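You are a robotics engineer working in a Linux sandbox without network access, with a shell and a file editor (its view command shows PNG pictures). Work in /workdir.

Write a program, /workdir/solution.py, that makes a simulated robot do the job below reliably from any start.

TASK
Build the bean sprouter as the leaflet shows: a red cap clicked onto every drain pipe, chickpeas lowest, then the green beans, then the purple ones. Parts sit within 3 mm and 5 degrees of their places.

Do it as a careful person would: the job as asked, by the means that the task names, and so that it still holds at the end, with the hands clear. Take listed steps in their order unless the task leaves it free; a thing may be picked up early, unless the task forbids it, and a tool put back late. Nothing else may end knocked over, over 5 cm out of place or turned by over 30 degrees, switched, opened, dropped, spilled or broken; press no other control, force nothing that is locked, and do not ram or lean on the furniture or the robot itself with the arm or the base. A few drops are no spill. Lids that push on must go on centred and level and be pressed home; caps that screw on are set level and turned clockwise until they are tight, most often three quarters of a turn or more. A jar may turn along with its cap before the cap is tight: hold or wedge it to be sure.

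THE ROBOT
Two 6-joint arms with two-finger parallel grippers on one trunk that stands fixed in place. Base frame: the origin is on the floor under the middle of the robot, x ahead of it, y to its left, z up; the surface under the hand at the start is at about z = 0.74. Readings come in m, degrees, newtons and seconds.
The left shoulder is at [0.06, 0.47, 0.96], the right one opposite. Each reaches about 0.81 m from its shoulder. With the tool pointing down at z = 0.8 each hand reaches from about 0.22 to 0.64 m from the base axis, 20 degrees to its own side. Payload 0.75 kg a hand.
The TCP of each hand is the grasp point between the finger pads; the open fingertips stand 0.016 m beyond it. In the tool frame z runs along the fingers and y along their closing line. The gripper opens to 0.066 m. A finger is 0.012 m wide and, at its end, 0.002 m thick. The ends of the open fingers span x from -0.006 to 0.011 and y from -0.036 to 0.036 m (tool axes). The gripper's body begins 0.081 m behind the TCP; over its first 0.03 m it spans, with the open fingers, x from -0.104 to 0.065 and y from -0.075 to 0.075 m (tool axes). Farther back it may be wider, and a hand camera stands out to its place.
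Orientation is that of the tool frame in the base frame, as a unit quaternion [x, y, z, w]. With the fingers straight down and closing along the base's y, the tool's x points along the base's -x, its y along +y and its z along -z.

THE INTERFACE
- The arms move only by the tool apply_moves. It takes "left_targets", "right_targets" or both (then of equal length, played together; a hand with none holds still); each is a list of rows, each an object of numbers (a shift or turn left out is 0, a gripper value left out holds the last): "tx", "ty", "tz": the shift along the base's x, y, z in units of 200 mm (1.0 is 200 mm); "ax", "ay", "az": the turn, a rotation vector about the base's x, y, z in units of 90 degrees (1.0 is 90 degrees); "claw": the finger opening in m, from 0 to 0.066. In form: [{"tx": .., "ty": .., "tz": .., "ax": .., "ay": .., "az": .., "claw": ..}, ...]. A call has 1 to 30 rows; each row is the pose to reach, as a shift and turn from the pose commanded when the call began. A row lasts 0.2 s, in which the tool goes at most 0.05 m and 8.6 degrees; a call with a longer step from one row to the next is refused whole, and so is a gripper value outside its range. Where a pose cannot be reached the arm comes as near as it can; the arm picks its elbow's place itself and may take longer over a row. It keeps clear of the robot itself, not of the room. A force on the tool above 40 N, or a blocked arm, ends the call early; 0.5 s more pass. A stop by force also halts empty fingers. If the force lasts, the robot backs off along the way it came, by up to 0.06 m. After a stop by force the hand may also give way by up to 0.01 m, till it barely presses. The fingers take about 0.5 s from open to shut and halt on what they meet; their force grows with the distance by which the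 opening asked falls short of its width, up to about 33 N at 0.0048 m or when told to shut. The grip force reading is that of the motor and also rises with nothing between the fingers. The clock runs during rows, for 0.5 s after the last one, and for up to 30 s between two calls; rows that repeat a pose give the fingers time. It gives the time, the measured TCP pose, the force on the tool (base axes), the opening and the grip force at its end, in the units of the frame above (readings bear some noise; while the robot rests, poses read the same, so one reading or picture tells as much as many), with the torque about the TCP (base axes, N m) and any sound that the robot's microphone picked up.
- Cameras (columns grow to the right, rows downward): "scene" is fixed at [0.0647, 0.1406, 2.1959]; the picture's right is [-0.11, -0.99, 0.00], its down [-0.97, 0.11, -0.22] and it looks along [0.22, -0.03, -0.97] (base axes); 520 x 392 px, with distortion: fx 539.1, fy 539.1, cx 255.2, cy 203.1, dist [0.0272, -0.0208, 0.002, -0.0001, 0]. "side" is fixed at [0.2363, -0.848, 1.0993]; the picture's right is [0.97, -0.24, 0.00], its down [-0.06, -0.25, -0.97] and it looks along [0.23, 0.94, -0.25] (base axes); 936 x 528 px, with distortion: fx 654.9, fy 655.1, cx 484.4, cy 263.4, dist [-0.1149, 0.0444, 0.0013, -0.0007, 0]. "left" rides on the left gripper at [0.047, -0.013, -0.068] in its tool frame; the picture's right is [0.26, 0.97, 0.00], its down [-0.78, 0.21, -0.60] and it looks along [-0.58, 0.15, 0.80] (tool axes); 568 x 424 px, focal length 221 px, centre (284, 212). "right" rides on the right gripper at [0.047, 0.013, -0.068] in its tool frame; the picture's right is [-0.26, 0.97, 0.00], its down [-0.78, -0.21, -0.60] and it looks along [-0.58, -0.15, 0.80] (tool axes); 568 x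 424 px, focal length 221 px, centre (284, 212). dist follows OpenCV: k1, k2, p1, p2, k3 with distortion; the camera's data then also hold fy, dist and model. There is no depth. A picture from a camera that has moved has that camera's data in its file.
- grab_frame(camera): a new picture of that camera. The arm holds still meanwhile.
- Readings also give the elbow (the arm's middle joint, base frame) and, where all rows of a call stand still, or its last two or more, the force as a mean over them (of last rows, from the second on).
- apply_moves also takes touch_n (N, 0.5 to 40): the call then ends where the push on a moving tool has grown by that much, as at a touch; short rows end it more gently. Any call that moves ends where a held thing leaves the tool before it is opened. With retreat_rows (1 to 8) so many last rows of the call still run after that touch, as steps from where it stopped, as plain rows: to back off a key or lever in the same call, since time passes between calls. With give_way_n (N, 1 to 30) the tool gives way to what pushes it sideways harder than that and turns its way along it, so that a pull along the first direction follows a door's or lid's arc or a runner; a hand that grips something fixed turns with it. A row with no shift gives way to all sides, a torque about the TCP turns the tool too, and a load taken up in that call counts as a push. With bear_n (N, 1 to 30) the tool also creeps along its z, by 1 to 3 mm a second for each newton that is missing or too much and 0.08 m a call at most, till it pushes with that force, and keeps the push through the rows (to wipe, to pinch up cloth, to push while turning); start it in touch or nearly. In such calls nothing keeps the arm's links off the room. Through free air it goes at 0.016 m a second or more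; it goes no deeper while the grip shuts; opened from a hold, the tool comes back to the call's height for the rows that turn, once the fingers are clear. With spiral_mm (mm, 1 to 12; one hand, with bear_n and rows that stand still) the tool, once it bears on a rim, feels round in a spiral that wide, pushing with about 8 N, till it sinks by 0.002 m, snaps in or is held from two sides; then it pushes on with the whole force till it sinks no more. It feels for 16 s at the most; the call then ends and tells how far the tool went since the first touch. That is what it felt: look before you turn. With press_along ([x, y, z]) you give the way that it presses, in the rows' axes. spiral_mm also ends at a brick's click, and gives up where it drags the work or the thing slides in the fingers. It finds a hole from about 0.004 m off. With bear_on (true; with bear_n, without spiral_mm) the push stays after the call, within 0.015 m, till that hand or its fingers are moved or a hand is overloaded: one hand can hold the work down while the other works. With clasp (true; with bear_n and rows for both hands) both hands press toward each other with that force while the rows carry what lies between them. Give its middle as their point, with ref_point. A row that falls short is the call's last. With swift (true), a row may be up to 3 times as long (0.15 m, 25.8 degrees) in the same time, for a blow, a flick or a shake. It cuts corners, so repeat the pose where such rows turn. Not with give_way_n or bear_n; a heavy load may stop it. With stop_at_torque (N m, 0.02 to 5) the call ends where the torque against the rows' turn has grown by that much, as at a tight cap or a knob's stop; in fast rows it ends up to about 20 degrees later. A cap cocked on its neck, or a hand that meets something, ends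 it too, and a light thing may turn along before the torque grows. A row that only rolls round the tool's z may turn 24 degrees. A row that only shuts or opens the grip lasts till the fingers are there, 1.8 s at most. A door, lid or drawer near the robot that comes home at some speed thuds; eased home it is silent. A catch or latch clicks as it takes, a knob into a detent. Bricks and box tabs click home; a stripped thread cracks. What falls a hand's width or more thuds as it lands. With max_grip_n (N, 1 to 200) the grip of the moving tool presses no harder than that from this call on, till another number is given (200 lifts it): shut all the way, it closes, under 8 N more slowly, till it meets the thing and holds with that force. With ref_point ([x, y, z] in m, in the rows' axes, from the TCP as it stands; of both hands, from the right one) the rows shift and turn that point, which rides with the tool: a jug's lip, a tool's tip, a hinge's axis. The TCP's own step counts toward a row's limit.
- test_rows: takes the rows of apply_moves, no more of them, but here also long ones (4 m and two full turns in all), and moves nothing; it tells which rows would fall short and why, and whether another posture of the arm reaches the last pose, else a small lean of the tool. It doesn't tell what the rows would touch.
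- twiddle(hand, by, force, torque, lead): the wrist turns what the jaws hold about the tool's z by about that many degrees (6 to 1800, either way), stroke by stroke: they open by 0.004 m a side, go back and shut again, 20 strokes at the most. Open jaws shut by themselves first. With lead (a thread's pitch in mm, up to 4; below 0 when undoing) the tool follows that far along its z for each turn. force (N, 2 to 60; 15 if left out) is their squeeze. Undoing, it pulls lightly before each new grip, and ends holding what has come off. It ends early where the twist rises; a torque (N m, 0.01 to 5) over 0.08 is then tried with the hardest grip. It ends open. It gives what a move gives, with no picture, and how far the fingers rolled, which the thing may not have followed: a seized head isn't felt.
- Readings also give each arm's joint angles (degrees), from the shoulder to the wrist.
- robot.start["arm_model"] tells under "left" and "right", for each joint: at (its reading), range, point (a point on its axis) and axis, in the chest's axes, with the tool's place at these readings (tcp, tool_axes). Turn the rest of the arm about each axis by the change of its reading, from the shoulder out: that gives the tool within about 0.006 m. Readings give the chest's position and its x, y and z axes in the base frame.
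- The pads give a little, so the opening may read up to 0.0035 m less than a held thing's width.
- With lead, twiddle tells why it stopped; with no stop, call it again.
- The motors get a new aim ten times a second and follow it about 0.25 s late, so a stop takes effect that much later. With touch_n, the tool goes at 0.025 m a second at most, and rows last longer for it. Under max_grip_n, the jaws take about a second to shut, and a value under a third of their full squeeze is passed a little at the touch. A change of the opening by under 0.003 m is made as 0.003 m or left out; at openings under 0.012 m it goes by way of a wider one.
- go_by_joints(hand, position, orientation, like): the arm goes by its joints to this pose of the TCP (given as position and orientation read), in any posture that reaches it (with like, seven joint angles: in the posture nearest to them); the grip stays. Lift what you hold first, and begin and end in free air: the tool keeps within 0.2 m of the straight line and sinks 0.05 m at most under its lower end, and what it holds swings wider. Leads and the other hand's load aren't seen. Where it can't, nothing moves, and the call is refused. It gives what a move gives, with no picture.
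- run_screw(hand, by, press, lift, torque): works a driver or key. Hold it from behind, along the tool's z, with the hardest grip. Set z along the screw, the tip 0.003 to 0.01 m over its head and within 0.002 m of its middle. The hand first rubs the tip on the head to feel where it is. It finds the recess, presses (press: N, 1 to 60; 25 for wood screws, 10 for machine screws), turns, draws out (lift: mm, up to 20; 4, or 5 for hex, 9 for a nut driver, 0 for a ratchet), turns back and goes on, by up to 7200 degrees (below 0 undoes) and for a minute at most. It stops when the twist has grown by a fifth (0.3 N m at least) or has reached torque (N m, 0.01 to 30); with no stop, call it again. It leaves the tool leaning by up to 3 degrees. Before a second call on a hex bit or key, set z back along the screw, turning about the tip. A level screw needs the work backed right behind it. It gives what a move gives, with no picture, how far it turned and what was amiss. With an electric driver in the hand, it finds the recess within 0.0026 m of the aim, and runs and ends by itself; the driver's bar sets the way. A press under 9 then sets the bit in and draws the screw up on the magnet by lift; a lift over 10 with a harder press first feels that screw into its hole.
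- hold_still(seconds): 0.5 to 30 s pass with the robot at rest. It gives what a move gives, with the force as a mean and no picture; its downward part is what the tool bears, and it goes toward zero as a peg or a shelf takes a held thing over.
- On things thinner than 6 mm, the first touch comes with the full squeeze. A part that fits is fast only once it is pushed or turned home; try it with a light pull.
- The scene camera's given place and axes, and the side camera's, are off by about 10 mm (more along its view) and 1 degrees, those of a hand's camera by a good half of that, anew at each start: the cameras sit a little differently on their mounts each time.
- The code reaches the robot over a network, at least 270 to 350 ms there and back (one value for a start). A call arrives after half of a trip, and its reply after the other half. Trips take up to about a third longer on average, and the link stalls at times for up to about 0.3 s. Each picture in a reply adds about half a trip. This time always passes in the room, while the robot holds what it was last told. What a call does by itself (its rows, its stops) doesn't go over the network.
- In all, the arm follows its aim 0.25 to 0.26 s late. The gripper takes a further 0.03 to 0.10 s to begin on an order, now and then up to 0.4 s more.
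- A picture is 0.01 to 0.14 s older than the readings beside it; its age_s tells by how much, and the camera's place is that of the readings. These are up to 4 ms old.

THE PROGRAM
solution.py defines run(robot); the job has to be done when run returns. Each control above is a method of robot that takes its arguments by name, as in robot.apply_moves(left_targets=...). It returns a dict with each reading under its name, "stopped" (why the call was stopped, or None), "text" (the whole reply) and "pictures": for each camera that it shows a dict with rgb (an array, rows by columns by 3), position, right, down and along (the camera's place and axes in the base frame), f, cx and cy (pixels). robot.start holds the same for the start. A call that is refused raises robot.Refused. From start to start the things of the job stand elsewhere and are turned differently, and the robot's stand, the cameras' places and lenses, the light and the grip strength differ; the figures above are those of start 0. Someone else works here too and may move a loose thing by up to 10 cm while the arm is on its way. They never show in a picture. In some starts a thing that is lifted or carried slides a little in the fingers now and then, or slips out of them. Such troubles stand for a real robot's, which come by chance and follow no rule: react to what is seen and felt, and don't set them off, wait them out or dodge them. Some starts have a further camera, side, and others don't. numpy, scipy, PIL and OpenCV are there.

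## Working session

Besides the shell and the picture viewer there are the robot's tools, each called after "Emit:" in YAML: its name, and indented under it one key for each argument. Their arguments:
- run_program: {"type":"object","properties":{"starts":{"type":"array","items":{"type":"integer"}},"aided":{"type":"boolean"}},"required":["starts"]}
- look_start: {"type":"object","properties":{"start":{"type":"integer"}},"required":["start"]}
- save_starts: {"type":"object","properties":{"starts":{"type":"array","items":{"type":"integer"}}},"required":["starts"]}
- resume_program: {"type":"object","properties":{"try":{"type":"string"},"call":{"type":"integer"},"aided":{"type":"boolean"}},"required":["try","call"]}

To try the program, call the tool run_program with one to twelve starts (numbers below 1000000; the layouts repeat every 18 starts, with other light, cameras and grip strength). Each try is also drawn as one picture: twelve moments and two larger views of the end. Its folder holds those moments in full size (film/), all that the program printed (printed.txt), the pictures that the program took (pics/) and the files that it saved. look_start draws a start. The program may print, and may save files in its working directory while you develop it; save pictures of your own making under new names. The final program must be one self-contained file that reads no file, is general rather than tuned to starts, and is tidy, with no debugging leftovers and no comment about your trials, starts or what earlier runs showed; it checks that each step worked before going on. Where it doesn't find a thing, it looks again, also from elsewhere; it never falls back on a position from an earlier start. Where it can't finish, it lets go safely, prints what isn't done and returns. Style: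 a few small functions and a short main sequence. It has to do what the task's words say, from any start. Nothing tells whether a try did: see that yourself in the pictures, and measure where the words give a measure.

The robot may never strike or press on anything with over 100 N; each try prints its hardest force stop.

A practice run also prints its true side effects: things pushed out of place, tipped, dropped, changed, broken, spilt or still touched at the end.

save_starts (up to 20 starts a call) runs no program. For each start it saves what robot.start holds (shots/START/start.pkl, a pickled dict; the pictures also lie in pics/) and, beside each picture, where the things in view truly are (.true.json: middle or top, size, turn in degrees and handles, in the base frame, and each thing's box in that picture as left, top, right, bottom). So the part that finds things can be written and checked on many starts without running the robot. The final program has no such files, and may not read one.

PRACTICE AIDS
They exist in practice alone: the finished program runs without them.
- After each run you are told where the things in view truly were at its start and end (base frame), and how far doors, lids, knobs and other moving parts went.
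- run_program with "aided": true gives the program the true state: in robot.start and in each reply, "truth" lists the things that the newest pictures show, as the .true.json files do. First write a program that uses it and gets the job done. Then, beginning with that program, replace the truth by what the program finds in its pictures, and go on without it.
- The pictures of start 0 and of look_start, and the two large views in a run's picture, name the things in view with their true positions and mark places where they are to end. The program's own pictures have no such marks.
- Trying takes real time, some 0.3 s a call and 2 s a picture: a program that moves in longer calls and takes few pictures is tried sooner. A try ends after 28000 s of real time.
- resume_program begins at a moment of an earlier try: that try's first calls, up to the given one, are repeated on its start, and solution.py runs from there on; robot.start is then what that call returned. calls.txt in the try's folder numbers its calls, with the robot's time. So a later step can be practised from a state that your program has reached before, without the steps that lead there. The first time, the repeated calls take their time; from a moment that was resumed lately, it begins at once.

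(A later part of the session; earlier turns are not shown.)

```bash
cd /workdir; cat kin.py; echo ------; cat ba.py; echo -----; cat dev.py; echo -----; cat t1.py; echo ----; cat mont.py
```

```text
import numpy as np, pickle
from scipy.spatial.transform import Rotation as Rot
UPPER, KINK, FORE, HAND = 0.30594, np.radians(11.31), 0.3, 0.2
X, Y, Z = np.eye(3)
def rot(axis, a):
    return Rot.from_rotvec(np.multiply.outer(a, axis)).as_matrix()
def pose(yaw=0, tilt=0):
    """degrees; tilt>0: fingers point forward (camera side goes down)"""
    return rot(Z,np.radians(yaw)) @ rot(Y,np.radians(180-tilt))
def fk(sh, q):
    Rz=rot(Z,q[0]); Rf=Rz@rot(Y,q[1]+q[2]-np.pi/2)
    R=Rf@rot(X,q[3])@rot(Y,q[4])@rot(X,q[5])@rot(Y,np.pi/2)
    return sh+UPPER*(Rz@rot(Y,q[1]+KINK-np.pi/2))[:,0]+FORE*Rf[:,0]+HAND*R[:,2], R
def ik(sh, p, R):
    w=p-HAND*R[:,2]-sh; d=np.linalg.norm(w); h=np.arctan2(w[1],w[0])
    if d>UPPER+FORE-0.002: return None
    bend=np.arccos((d*d-UPPER**2-FORE**2)/(2*UPPER*FORE))
    q1=np.arctan2(np.hypot(w[0],w[1]),w[2])-np.arctan2(FORE*np.sin(bend),UPPER+FORE*np.cos(bend))-KINK; q2=bend+KINK
    M=(rot(Z,h)@rot(Y,q1+q2-np.pi/2)).T@R@rot(Y,-np.pi/2)
    return np.array([h,q1,q2,np.arctan2(M[1,0],-M[2,0]),np.arccos(M[0,0]),np.arctan2(M[0,1],M[0,2])])
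class Arm:
    def __init__(s, robot, side):
        s.robot, s.side = robot, side; s.sg=-1 if side=='left' else 1
        s.sh=np.array(robot.start['chest position']).round(3)+robot.start['arm_model'][side]['point'][1]
        s.read(robot.start); s.cp, s.cR = s.p.copy(), s.R.copy(); s.claw=0.066
    def read(s, r):
        s.r = r
        s.p = np.array(r[s.side+'_position']); s.R = Rot.from_quat(r[s.side+'_orientation']).as_matrix(); s.q=ik(s.sh,s.p,s.R)
    def jump(s,p,R):
        p=np.array(p,float); q=np.degrees(ik(s.sh,p,R)); g=s.sg
        r=s.robot.go_by_joints(hand=s.side,position=list(map(float,p)),orientation=list(map(float,Rot.from_matrix(R).as_quat())),like=list(map(float,[g*q[0],q[1],0,q[2],g*q[3],q[4],g*q[5]])))
        s.cp,s.cR=p,R; s.read(r); return r
    def play(s,poses,**kw):
        rows=[]
        for p,R in poses:
            rows.append(dict(zip(['tx','ty','tz','ax','ay','az','claw'], map(float,[*((p-s.cp)/0.2), *(Rot.from_matrix(R@s.cR.T).as_rotvec(degrees=True)/90), s.claw]))))
        r = s.robot.apply_moves(**{s.side+'_targets': rows}, **kw)
        s.cp,s.cR=poses[-1]; s.read(r); return r
    def go(s, p=None, R=None, claw=None, step=0.04, hold=1, **kw):
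        p = s.cp if p is None else np.array(p, float); R = s.cR if R is None else R
        if ik(s.sh,p,R) is None: print('unreachable',p); return None
        d = p - s.cp; w = Rot.from_matrix(R @ s.cR.T).as_rotvec()
        n = int(max(1, np.ceil(np.linalg.norm(d)/step), np.ceil(np.degrees(np.linalg.norm(w))/8)))
        if claw is not None: s.claw = claw
        return s.play([(s.cp+d*f,Rot.from_rotvec(w*f).as_matrix()@s.cR) for f in list(np.arange(1, n+1)/n) + [1]*hold],**kw)
    def err(s): return np.degrees(s.q-ik(s.sh,s.cp,s.cR)).round(2)
LOG=[]
def snap(robot, arm, cam=None, tag=''):
    r = robot.grab_frame(camera=cam or arm.side)
    LOG.append(dict(tag=tag, side=arm.side, cam=cam or arm.side, pic=r['pictures'][cam or arm.side], truth=r.get('truth'), read={k:v for k,v in arm.r.items() if k not in('pictures','truth','text')}, cp=arm.cp.copy(), cR=arm.cR.copy()))
    return r
def dump(robot):
    pickle.dump(dict(log=LOG, start=robot.start), open('log.pkl','wb'))
------
from truecam import *
from kin import fk,ik,rot,X,Y,Z
from mont import mont
np.set_printoptions(linewidth=200,suppress=True,precision=2)
SH={'left':np.array([.06,.47,.96]),'right':np.array([.06,-.47,.96])}
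def campose(e,v):
    s=e['side']; p=np.array(e['read'][s+'_position']); R=Rot.from_quat(e['read'][s+'_orientation']).as_matrix(); q=ik(SH[s],p,R)
    p2,R2=fk(SH[s],q+np.radians(v[:6])); dR=R2@R.T
    return Rot.from_rotvec(R2@np.radians(v[9:12])).as_matrix()@dR@camR(e['pic']), p2+dR@(e['pic']['position']-p)+R2@v[6:9]/1000+v[12:15]/1000
def refine(pic,R0,p0,P,D,G1,ws=(5,3,2,2)):
    x=np.zeros(6)
    def ap(x): return Rot.from_rotvec(x[3:]).as_matrix()@R0,p0+x[:3]
    k=((P-p0)@R0)[:,2]>.03; P,D=P[k],D[k]
    for w in ws:
        R,p=ap(x); uv,n=normals(pic,R,p,P,D); o=np.arange(-w,w+.01,.25)
        r=resp(G1,uv[:,None]+o[None,:,None]*n[:,None],n[:,None]); j=r.argmax(1); ok=(r.max(1)>4)&(j>0)&(j<len(o)-1)
        tgt=uv+o[j][:,None]*n
        def res(x):
            R,p=ap(x); return np.r_[((proj(pic,R,p,P[ok])-tgt[ok])*n[ok]).sum(1),x[:3]/0.003,x[3:]/0.01]
        x=least_squares(res,x,loss='cauchy',f_scale=0.7,x_scale=[.01]*3+[.05]*3).x
    return ap(x),res(x)[:-6]
def calib(E,poses,v):
    def res(v):
        out=[]
        for e,(R,p) in zip(E,poses):
            R2,p2=campose(e,v); out+=[*((p2-p)*1000),*(Rot.from_matrix(R2@R.T).as_rotvec(degrees=True)*3)]
        return np.r_[out,v[:6]/3,v[6:9]/6,v[9:12]/0.6,v[12:]/10]
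    r=least_squares(res,v,loss='cauchy'); return r.x,r.fun[:6*len(E)].reshape(-1,6)/[1,1,1,3,3,3]
if __name__=='__main__':
    D3=pickle.load(open('runs/003_start0/log.pkl','rb')); C=pickle.load(open('runs_003_start0.cam','rb')); D5=pickle.load(open('runs/005_start0/log.pkl','rb')); T=D5['start']['truth']; P,D=curves(T); out={}
    for s in SH:
        E=[(e,c) for e,c in zip(D3['log'],C) if e['side']==s and c[1]>.75*c[2] and ik(SH[s],np.array(e['read'][s+'_position']),Rot.from_quat(e['read'][s+'_orientation']).as_matrix()) is not None]
        v,_=calib([e for e,c in E],[(Rot.from_rotvec(c[0][3:]).as_matrix()@camR(e['pic']),e['pic']['position']+c[0][:3]) for e,c in E],np.zeros(15))
        E=[e for e,c in E]+[e for e in D5['log'] if e['cam']==s]
        for it in range(2):
            poses=[refine(e['pic'],*campose(e,v),P,D,tensor(e['pic']['rgb'],.8))[0] for e in E]
            v,rr=calib(E,poses,v); print(s,v,np.sqrt((rr**2).mean(0)),np.median(abs(rr),0))
        out[s]=(v,E,poses)
    pickle.dump((out,T),open('ba0.pkl','wb'))
-----
import glob,pickle,json,sys,time
for f in sorted(glob.glob('/workdir/src/*.py')): exec(compile(open(f).read(),f,'exec'))
from mont import mont
np.set_printoptions(linewidth=200,suppress=True,precision=2)
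NAMES={'sprouter base':'base','sprouter tier':'tier','water tank':'tank','chickpea sieve':'chickpeas','mung bean sieve':'green beans','adzuki bean sieve':'purple beans','sprouter lid':'lid','siphon cap':'cap'}
def tpart(t):
    k=NAMES[t['name']]; return Part(k,np.array(t['centre'])*[1,1,0]+Z*t['foot_top_z'][0],Z.copy())
def draw(view,parts,scale=1,crop=None):
    im=cv2.resize(view.rgb[:,:,::-1].astype(np.uint8),None,fx=scale,fy=scale,interpolation=cv2.INTER_CUBIC)
    for p in parts:
        P=p.outline(40)[0]; uv=view.project(P); ok=~p.hides(P,view.eye)
        for u in uv[ok]: cv2.circle(im,tuple(np.clip((u+.5)*scale-.5,-99,9999).round().astype(int)),1,(255,0,255) if p.kind!='cap' else (0,255,0),-1)
    if crop is not None: im=im[crop[1]*scale:crop[3]*scale,crop[0]*scale:crop[2]*scale]
    return im
-----
from dev import *
import ba
out,T=pickle.load(open('ba0.pkl','rb')); rng=np.random.default_rng(1); ims=[]
for s,tag,name in [('left','tank','water tank'),('left','tier','sprouter tier'),('left','base','sprouter base'),('right','adzuki','adzuki bean sieve'),('right','lid','sprouter lid')]:
    v,E,poses=out[s]; res=[]; t0=time.time()
    for e in E:
        if e['tag']!=tag: continue
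        R,p=ba.campose(e,v); view=View(e['pic'],R@ba.camR(e['pic']).T,p)
        t=tpart(min([t for t in T if t['name']==name],key=lambda t:norm(np.array(t['centre'])-p)))
        row=[]
        for sp in ((.003,.002,1*DEG),(.015,.003,1*DEG),(.02,.01,5*DEG)):
            g=replace(t,foot=t.foot+rng.normal(size=3)*[sp[0],sp[0],sp[1]],axis=unit(Z+rng.normal(size=3)*sp[2]))
            f=fit_round(view,g,sp); row+=[*((f.top-t.top)*1000),*(f.axis[:2]/DEG),f.quality]
        res.append(row)
    print(tag,(time.time()-t0)/len(res)/3); print(np.round(res,1)[:6]); ims.append(draw(view,[f]))
mont(ims,'v/m.png',3)
----
import sys,cv2,numpy as np,glob,os
def mont(files,out,cols=3,scale=1.0,crop=None):
    ims=[]
    for f in files:
        im=cv2.imread(f) if isinstance(f,str) else f
        if crop: im=im[crop[1]:crop[3],crop[0]:crop[2]]
        if scale!=1: im=cv2.resize(im,None,fx=scale,fy=scale,interpolation=cv2.INTER_CUBIC if scale>1 else cv2.INTER_AREA)
        im=im.copy()
        if isinstance(f,str): cv2.putText(im,os.path.basename(f)[:-4],(3,14),0,0.5,(0,0,255),1)
        ims.append(im)
    h=max(i.shape[0] for i in ims); w=max(i.shape[1] for i in ims)
    rows=(len(ims)+cols-1)//cols
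    M=np.zeros((rows*h,cols*w,3),np.uint8)
    for k,i in enumerate(ims): M[k//cols*h:k//cols*h+i.shape[0],k%cols*w:k%cols*w+i.shape[1]]=i
    cv2.imwrite(out,M)
if __name__=='__main__':
    import argparse
    a=argparse.ArgumentParser(); a.add_argument('files',nargs='+'); a.add_argument('-o',default='v/m.png'); a.add_argument('-c',type=int,default=3); a.add_argument('-s',type=float,default=1); a.add_argument('--crop',type=int,nargs=4)
    a=a.parse_args(); mont(a.files,a.o,a.c,a.s,a.crop)
```

View /workdir/start0/pics/000_scene.png

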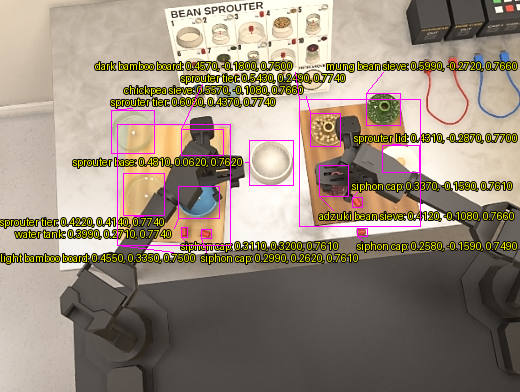

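View /workdir/start0/pics/000_side.png

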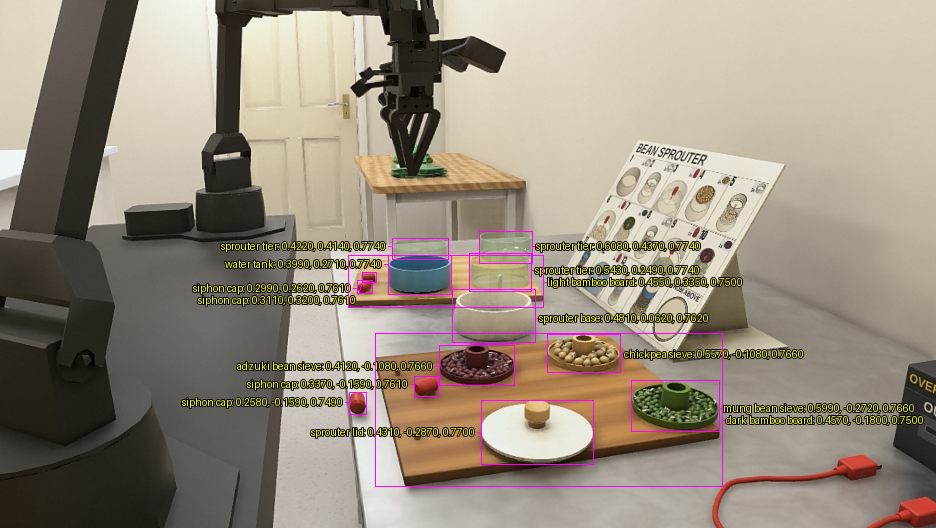

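```bash
cd /workdir; ls runs runs/005_start0 runs/005_start0/pics | head -120; ls v; cat shots/0/pics/000_scene.true.json | head -60
```

```text
runs:
002_start0
003_start0
003_start6
004_start0
005_start0
006_start0
006_start8

runs/005_start0:
calls.txt
film
film.png
log.pkl
pics
printed.txt
solution.py

runs/005_start0/pics:
000_left.json
000_left.png
000_right.json
000_right.png
000_scene.json
000_scene.png
000_side.json
000_side.png
003_side.json
003_side.png
006_side.json
006_side.png
008_side.json
008_side.png
010_side.json
010_side.png
013_side.json
013_side.png
015_side.json
015_side.png
017_side.json
017_side.png
020_side.json
020_side.png
022_side.json
022_side.png
026_side.json
026_side.png
031_right.json
031_right.png
033_right.json
033_right.png
035_right.json
035_right.png
038_right.json
038_right.png
040_right.json
040_right.png
042_right.json
042_right.png
045_right.json
045_right.png
047_right.json
047_right.png
049_right.json
049_right.png
053_right.json
053_right.png
055_right.json
055_right.png
058_right.json
058_right.png
060_right.json
060_right.png
063_right.json
063_right.png
065_right.json
065_right.png
068_right.json
068_right.png
070_right.json
070_right.png
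072_right.json
072_right.png
079_left.json
079_left.png
081_left.json
081_left.png
083_left.json
083_left.png
086_left.json
086_left.png
088_left.json
088_left.png
090_left.json
090_left.png
093_left.json
093_left.png
095_left.json
095_left.png
097_left.json
097_left.png
101_left.json
101_left.png
103_left.json
103_left.png
106_left.json
106_left.png
108_left.json
108_left.png
110_left.json
110_left.png
113_left.json
113_left.png
115_left.json
115_left.png
117_left.json
117_left.png
120_left.json
120_left.png
123_left.json
leaf.png
m.png
m2.png
sc0.png
sc1.png
{"time_s": 0.0, "things": [{"name": "sprouter base", "centre": [0.481, 0.062, 0.762], "size": [0.124, 0.124, 0.045], "yaw": -106.0, "tilt": 0, "foot_top_z": [0.74, 0.785], "box": [249, 140, 293, 185]}, {"name": "sprouter tier", "centre": [0.608, 0.437, 0.774], "size": [0.112, 0.112, 0.044], "yaw": -146.0, "tilt": 0, "foot_top_z": [0.752, 0.796], "box": [111, 110, 154, 153]}, {"name": "chickpea sieve", "centre": [0.557, -0.108, 0.766], "size": [0.095, 0.095, 0.028], "yaw": -90.0, "tilt": 0, "foot_top_z": [0.752, 0.78], "box": [310, 113, 340, 146]}, {"name": "sprouter tier", "centre": [0.543, 0.249, 0.774], "size": [0.112, 0.112, 0.044], "yaw": -99.0, "tilt": 0, "foot_top_z": [0.752, 0.796], "box": [181, 129, 223, 155]}, {"name": "mung bean sieve", "centre": [0.599, -0.272, 0.766], "size": [0.095, 0.095, 0.028], "yaw": -14.0, "tilt": 0, "foot_top_z": [0.752, 0.78], "box": [366, 93, 400, 125]}, {"name": "sprouter tier", "centre": [0.422, 0.414, 0.774], "size": [0.112, 0.112, 0.044], "yaw": -99.0, "tilt": 0, "foot_top_z": [0.752, 0.796], "box": [123, 173, 164, 215]}, {"name": "adzuki bean sieve", "centre": [0.412, -0.108, 0.766], "size": [0.095, 0.095, 0.028], "yaw": -90.0, "tilt": 0, "foot_top_z": [0.752, 0.78], "box":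 [319, 165, 348, 196]}, {"name": "water tank", "centre": [0.399, 0.271, 0.774], "size": [0.112, 0.112, 0.044], "yaw": -99.0, "tilt": 0, "foot_top_z": [0.752, 0.796], "box": [178, 186, 219, 218]}, {"name": "sprouter lid", "centre": [0.431, -0.287, 0.77], "size": [0.114, 0.114, 0.036], "yaw": -4.0, "tilt": 0, "foot_top_z": [0.752, 0.788], "box": [382, 145, 419, 172]}, {"name": "siphon cap", "centre": [0.311, 0.32, 0.761], "size": [0.018, 0.018, 0.024], "yaw": -179.0, "tilt": 90, "foot_top_z": [0.752, 0.77], "box": [181, 227, 187, 237]}, {"name": "siphon cap", "centre": [0.299, 0.262, 0.761], "size": [0.018, 0.018, 0.024], "yaw": -117.0, "tilt": 90, "foot_top_z": [0.752, 0.77], "box": [201, 229, 211, 238]}, {"name": "siphon cap", "centre": [0.337, -0.159, 0.761], "size": [0.018, 0.018, 0.024], "yaw": -139.0, "tilt": 90, "foot_top_z": [0.752, 0.77], "box": [352, 197, 362, 207]}, {"name": "siphon cap", "centre": [0.258, -0.159, 0.749], "size": [0.018, 0.018, 0.024], "yaw": 179.0, "tilt": 89, "foot_top_z": [0.736, 0.761], "box": [357, 228, 367, 236]}, {"name": "dark bamboo board", "centre": [0.457, -0.18, 0.75], "size": [0.29, 0.335, 0.02], "yaw": -90.0, "tilt": 0, "foot_top_z": [0.74, 0.76], "box": [299, 99, 420, 226]}, {"name": "light bamboo board", "centre": [0.455, 0.335, 0.75], "size": [0.29, 0.335, 0.02], "yaw": -99.0, "tilt": 0, "foot_top_z": [0.74, 0.76], "box": [117, 124, 230, 245]}]}
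```

```bash
cd /workdir; python3 mont.py runs/005_start0/pics/{031,040,053,063}_right.png runs/005_start0/pics/{079,088,101,110,123}_left.png -c 3 -s 0.9
```

```text
(no output)
```

View /workdir/v/m.png

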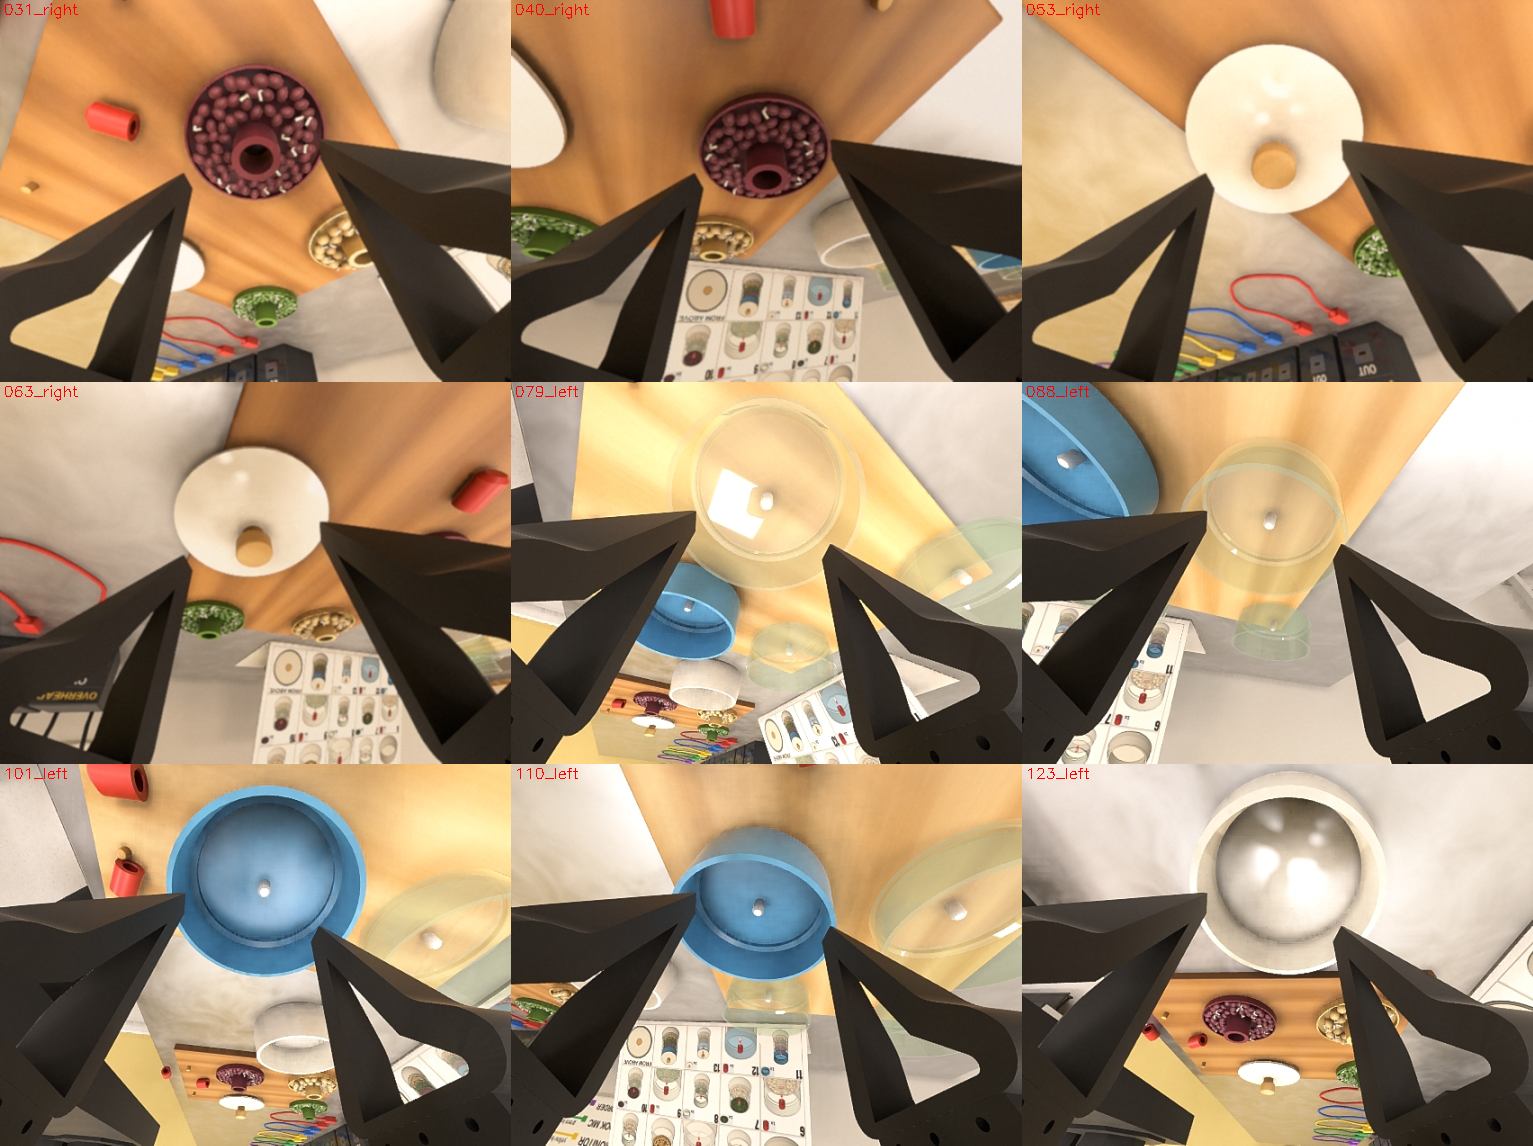

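View /workdir/v/leaf.png

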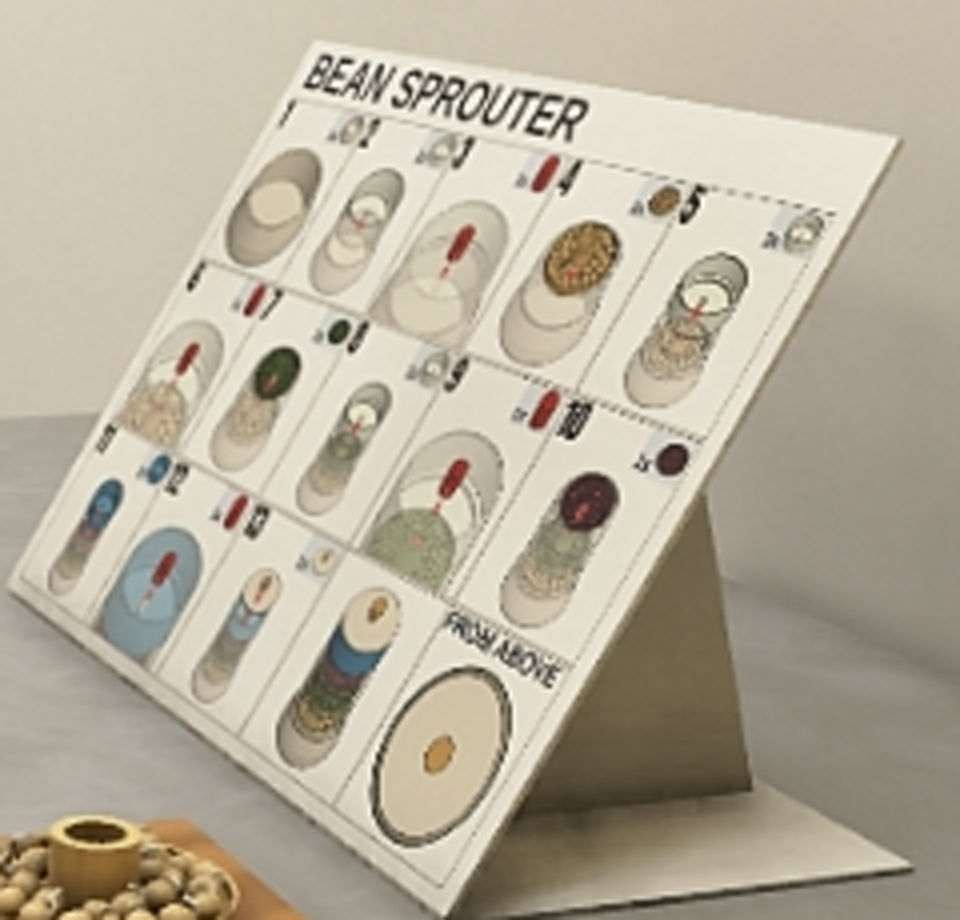

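```bash
cd /workdir; python3 -c "
import pickle,numpy as np
for k in (0,5,11,23):
    s=pickle.load(open(f'shots/{k}/start.pkl','rb')); print(s['chest position'],s['left_position'],s['left_orientation'],s['left_joint angles'], list(s['pictures']))
print(s.keys()); print(s['arm_model']['left']); print({k:(v if k!='rgb' else v.shape) for k,v in s['pictures']['left'].items()}); print({k:(v if k!='rgb' else v.shape) for k,v in s['pictures']['scene'].items()})
"; cat exp5.py; tail -20 runs/006_start0/calls.txt | cut -c1-200; python3 mont.py runs/006_start{0,8}/pics/003_scene.png -c 2 -s 1.6
```

```text
[0.0001, -0.0002, 0.9602] [0.364, 0.2069, 1.0335] [0.001, 1.0, 0.004, -0.003] [40.9, 8.8, 0.0, 84.0, 0.0, 88.0, 40.8] ['scene', 'right', 'left', 'side']
[0.0002, 0.0001, 0.9601] [0.346, 0.0759, 1.027] [0.0, 1.0, 0.006, -0.004] [54.0, 27.4, 0.0, 57.3, 0.0, 96.1, 54.0] ['scene', 'right', 'left', 'side']
[-0.0001, -0.0001, 0.96] [0.3571, 0.2176, 0.9961] [-0.001, 1.0, 0.003, -0.004] [40.3, 7.2, 0.0, 93.3, 0.0, 80.1, 40.4] ['scene', 'right', 'left', 'side']
[-0.0, 0.0, 0.9601] [0.2848, 0.0541, 1.0739] [0.0, 1.0, 0.005, -0.003] [61.6, 25.6, 0.0, 51.2, 0.0, 104.0, 61.5] ['scene', 'right', 'left', 'side']
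dict_keys(['stopped', 'text', 't', 'left_position', 'left_orientation', 'left_force', 'left_moment', 'left_gripper_width', 'left_gripper_force', 'left_joint angles', 'left_elbow', 'right_position', 'right_orientation', 'right_force', 'right_moment', 'right_gripper_width', 'right_gripper_force', 'right_joint angles', 'right_elbow', 'chest position', 'chest axes', 'pictures', 'arm_model'])
{'at': [61.6, 25.61, 0.0, 51.16, 0.0, 103.97, 61.5], 'range': [[-175.0, 175.0], [-104.0, 70.0], [0.0, 0.0], [2.0, 178.0], [-175.0, 175.0], [-105.0, 126.0], [-175.0, 175.0]], 'point': [[0.06, 0.47, -0.0481], [0.06, 0.47, 0.0], [0.06, 0.47, 0.0], [0.1472, 0.3087, 0.2448], [0.2398, 0.1374, 0.2906], [0.2861, 0.0518, 0.3134], [0.2855, 0.053, 0.2087]], 'axis': [[0.0, 0.0, -1.0], [0.8796, 0.4756, 0.0], [0.0, 0.0, 0.0], [0.8796, 0.4756, 0.0], [-0.463, 0.8563, -0.2289], [0.8796, 0.4756, 0.0], [0.0061, -0.0113, 0.9999]], 'slides': [False, False, False, False, False, False, False], 'tcp': [0.285, 0.0541, 0.1137], 'tool_axes': [[-1.0, 0.0008, 0.0054], [0.0009, 0.9999, 0.0113], [-0.0053, 0.0113, -0.9999]]}
{'position': array([0.2377, 0.0398, 1.1418]), 'right': array([-0.2551,  0.9668,  0.0127]), 'down': array([0.7804, 0.1981, 0.5931]), 'along': array([ 0.571 ,  0.1613, -0.8051]), 'f': 220.9, 'cx': 284.0, 'cy': 212.0, 'age_s': 0.13, 'rgb': (424, 568, 3)}
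{'position': array([0.2317, 0.15  , 1.815 ]), 'right': array([-0.7474, -0.6643,  0.    ]), 'down': array([-0.6334,  0.7126, -0.3015]), 'along': array([ 0.2003, -0.2254, -0.9535]), 'f': 429.2, 'cx': 255.2, 'cy': 203.1, 'fy': 429.2, 'dist': array([ 0.0272, -0.0208,  0.002 , -0.0001,  0.    ]), 'model': 'radial', 'age_s': 0.113, 'rgb': (392, 520, 3)}
def run(robot):
    np.set_printoptions(linewidth=200,suppress=True,precision=2)
    L, R = Arm(robot,'left'), Arm(robot,'right')
    L.jump([0.02,0.2,1.05],pose(-95)); R.jump([0.02,-0.2,1.05],pose(95))
    robot.grab_frame(camera='scene')
    for A in (L,R):
        s=-A.sg
        for c in ([0.33,s*0.3,0.88],[0.45,s*0.12,0.9]):
            A.jump(np.array(c)+[0,0,0.1],pose(-s*35)); A.go(c); q0=ik(A.sh,A.cp,A.cR); out=[]
            for sg in (1,-1,1,-1):
                d=np.radians([1,2,1.5,2,2,2])*sg*np.array([1,1,-1,1,1,1]); qa=ik(A.sh,A.cp,A.cR)
                A.play([fk(A.sh,qa+(q0+d-qa)*f) for f in (.2,.4,.6,.8,1,1)]); e=A.err()
                if len(out)>=2: A.read(robot.hold_still(seconds=2)); print(A.side[0],sg,out[-2],e,'creep',A.err()-e)
                out.append(e)
            A.go(np.array(c)+[0,0,0.1],pose(-s*35))
        A.jump([0.02,s*0.2,1.05],pose(-s*95))
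    A=L; b=[t for t in robot.start['truth'] if t['name']=='sprouter base'][0]['centre']
    c=np.array([0.34,b[1],0.79]); A.jump(c+[0,0,0.2],pose(-50)); A.go(c,claw=0)
    for z in np.arange(0.77,0.66,-0.012):
        r=A.go([c[0],c[1],z],step=0.004,hold=3); print('%.3f'%z,A.p*1000,A.err(),r['left_force'],r['left_moment'],r['stopped'])
        if r['stopped']: print(r['text']); break
    A.go([c[0],c[1],0.85],step=0.02); print(A.p,A.err())
29 58.9 s apply_moves
30 61.7 s hold_still
31 63.3 s apply_moves
32 65.5 s go_by_joints
33 67.1 s apply_moves
34 69.1 s apply_moves
35 71.1 s apply_moves
36 73.0 s apply_moves
37 75.8 s hold_still
38 77.8 s apply_moves
39 80.6 s hold_still
40 82.2 s apply_moves
41 84.3 s go_by_joints
42 86.2 s go_by_joints
43 88.2 s apply_moves
44 90.8 s apply_moves
45 93.0 s apply_moves
46 95.1 s apply_moves
47 97.1 s apply_moves
48 99.3 s apply_moves
```

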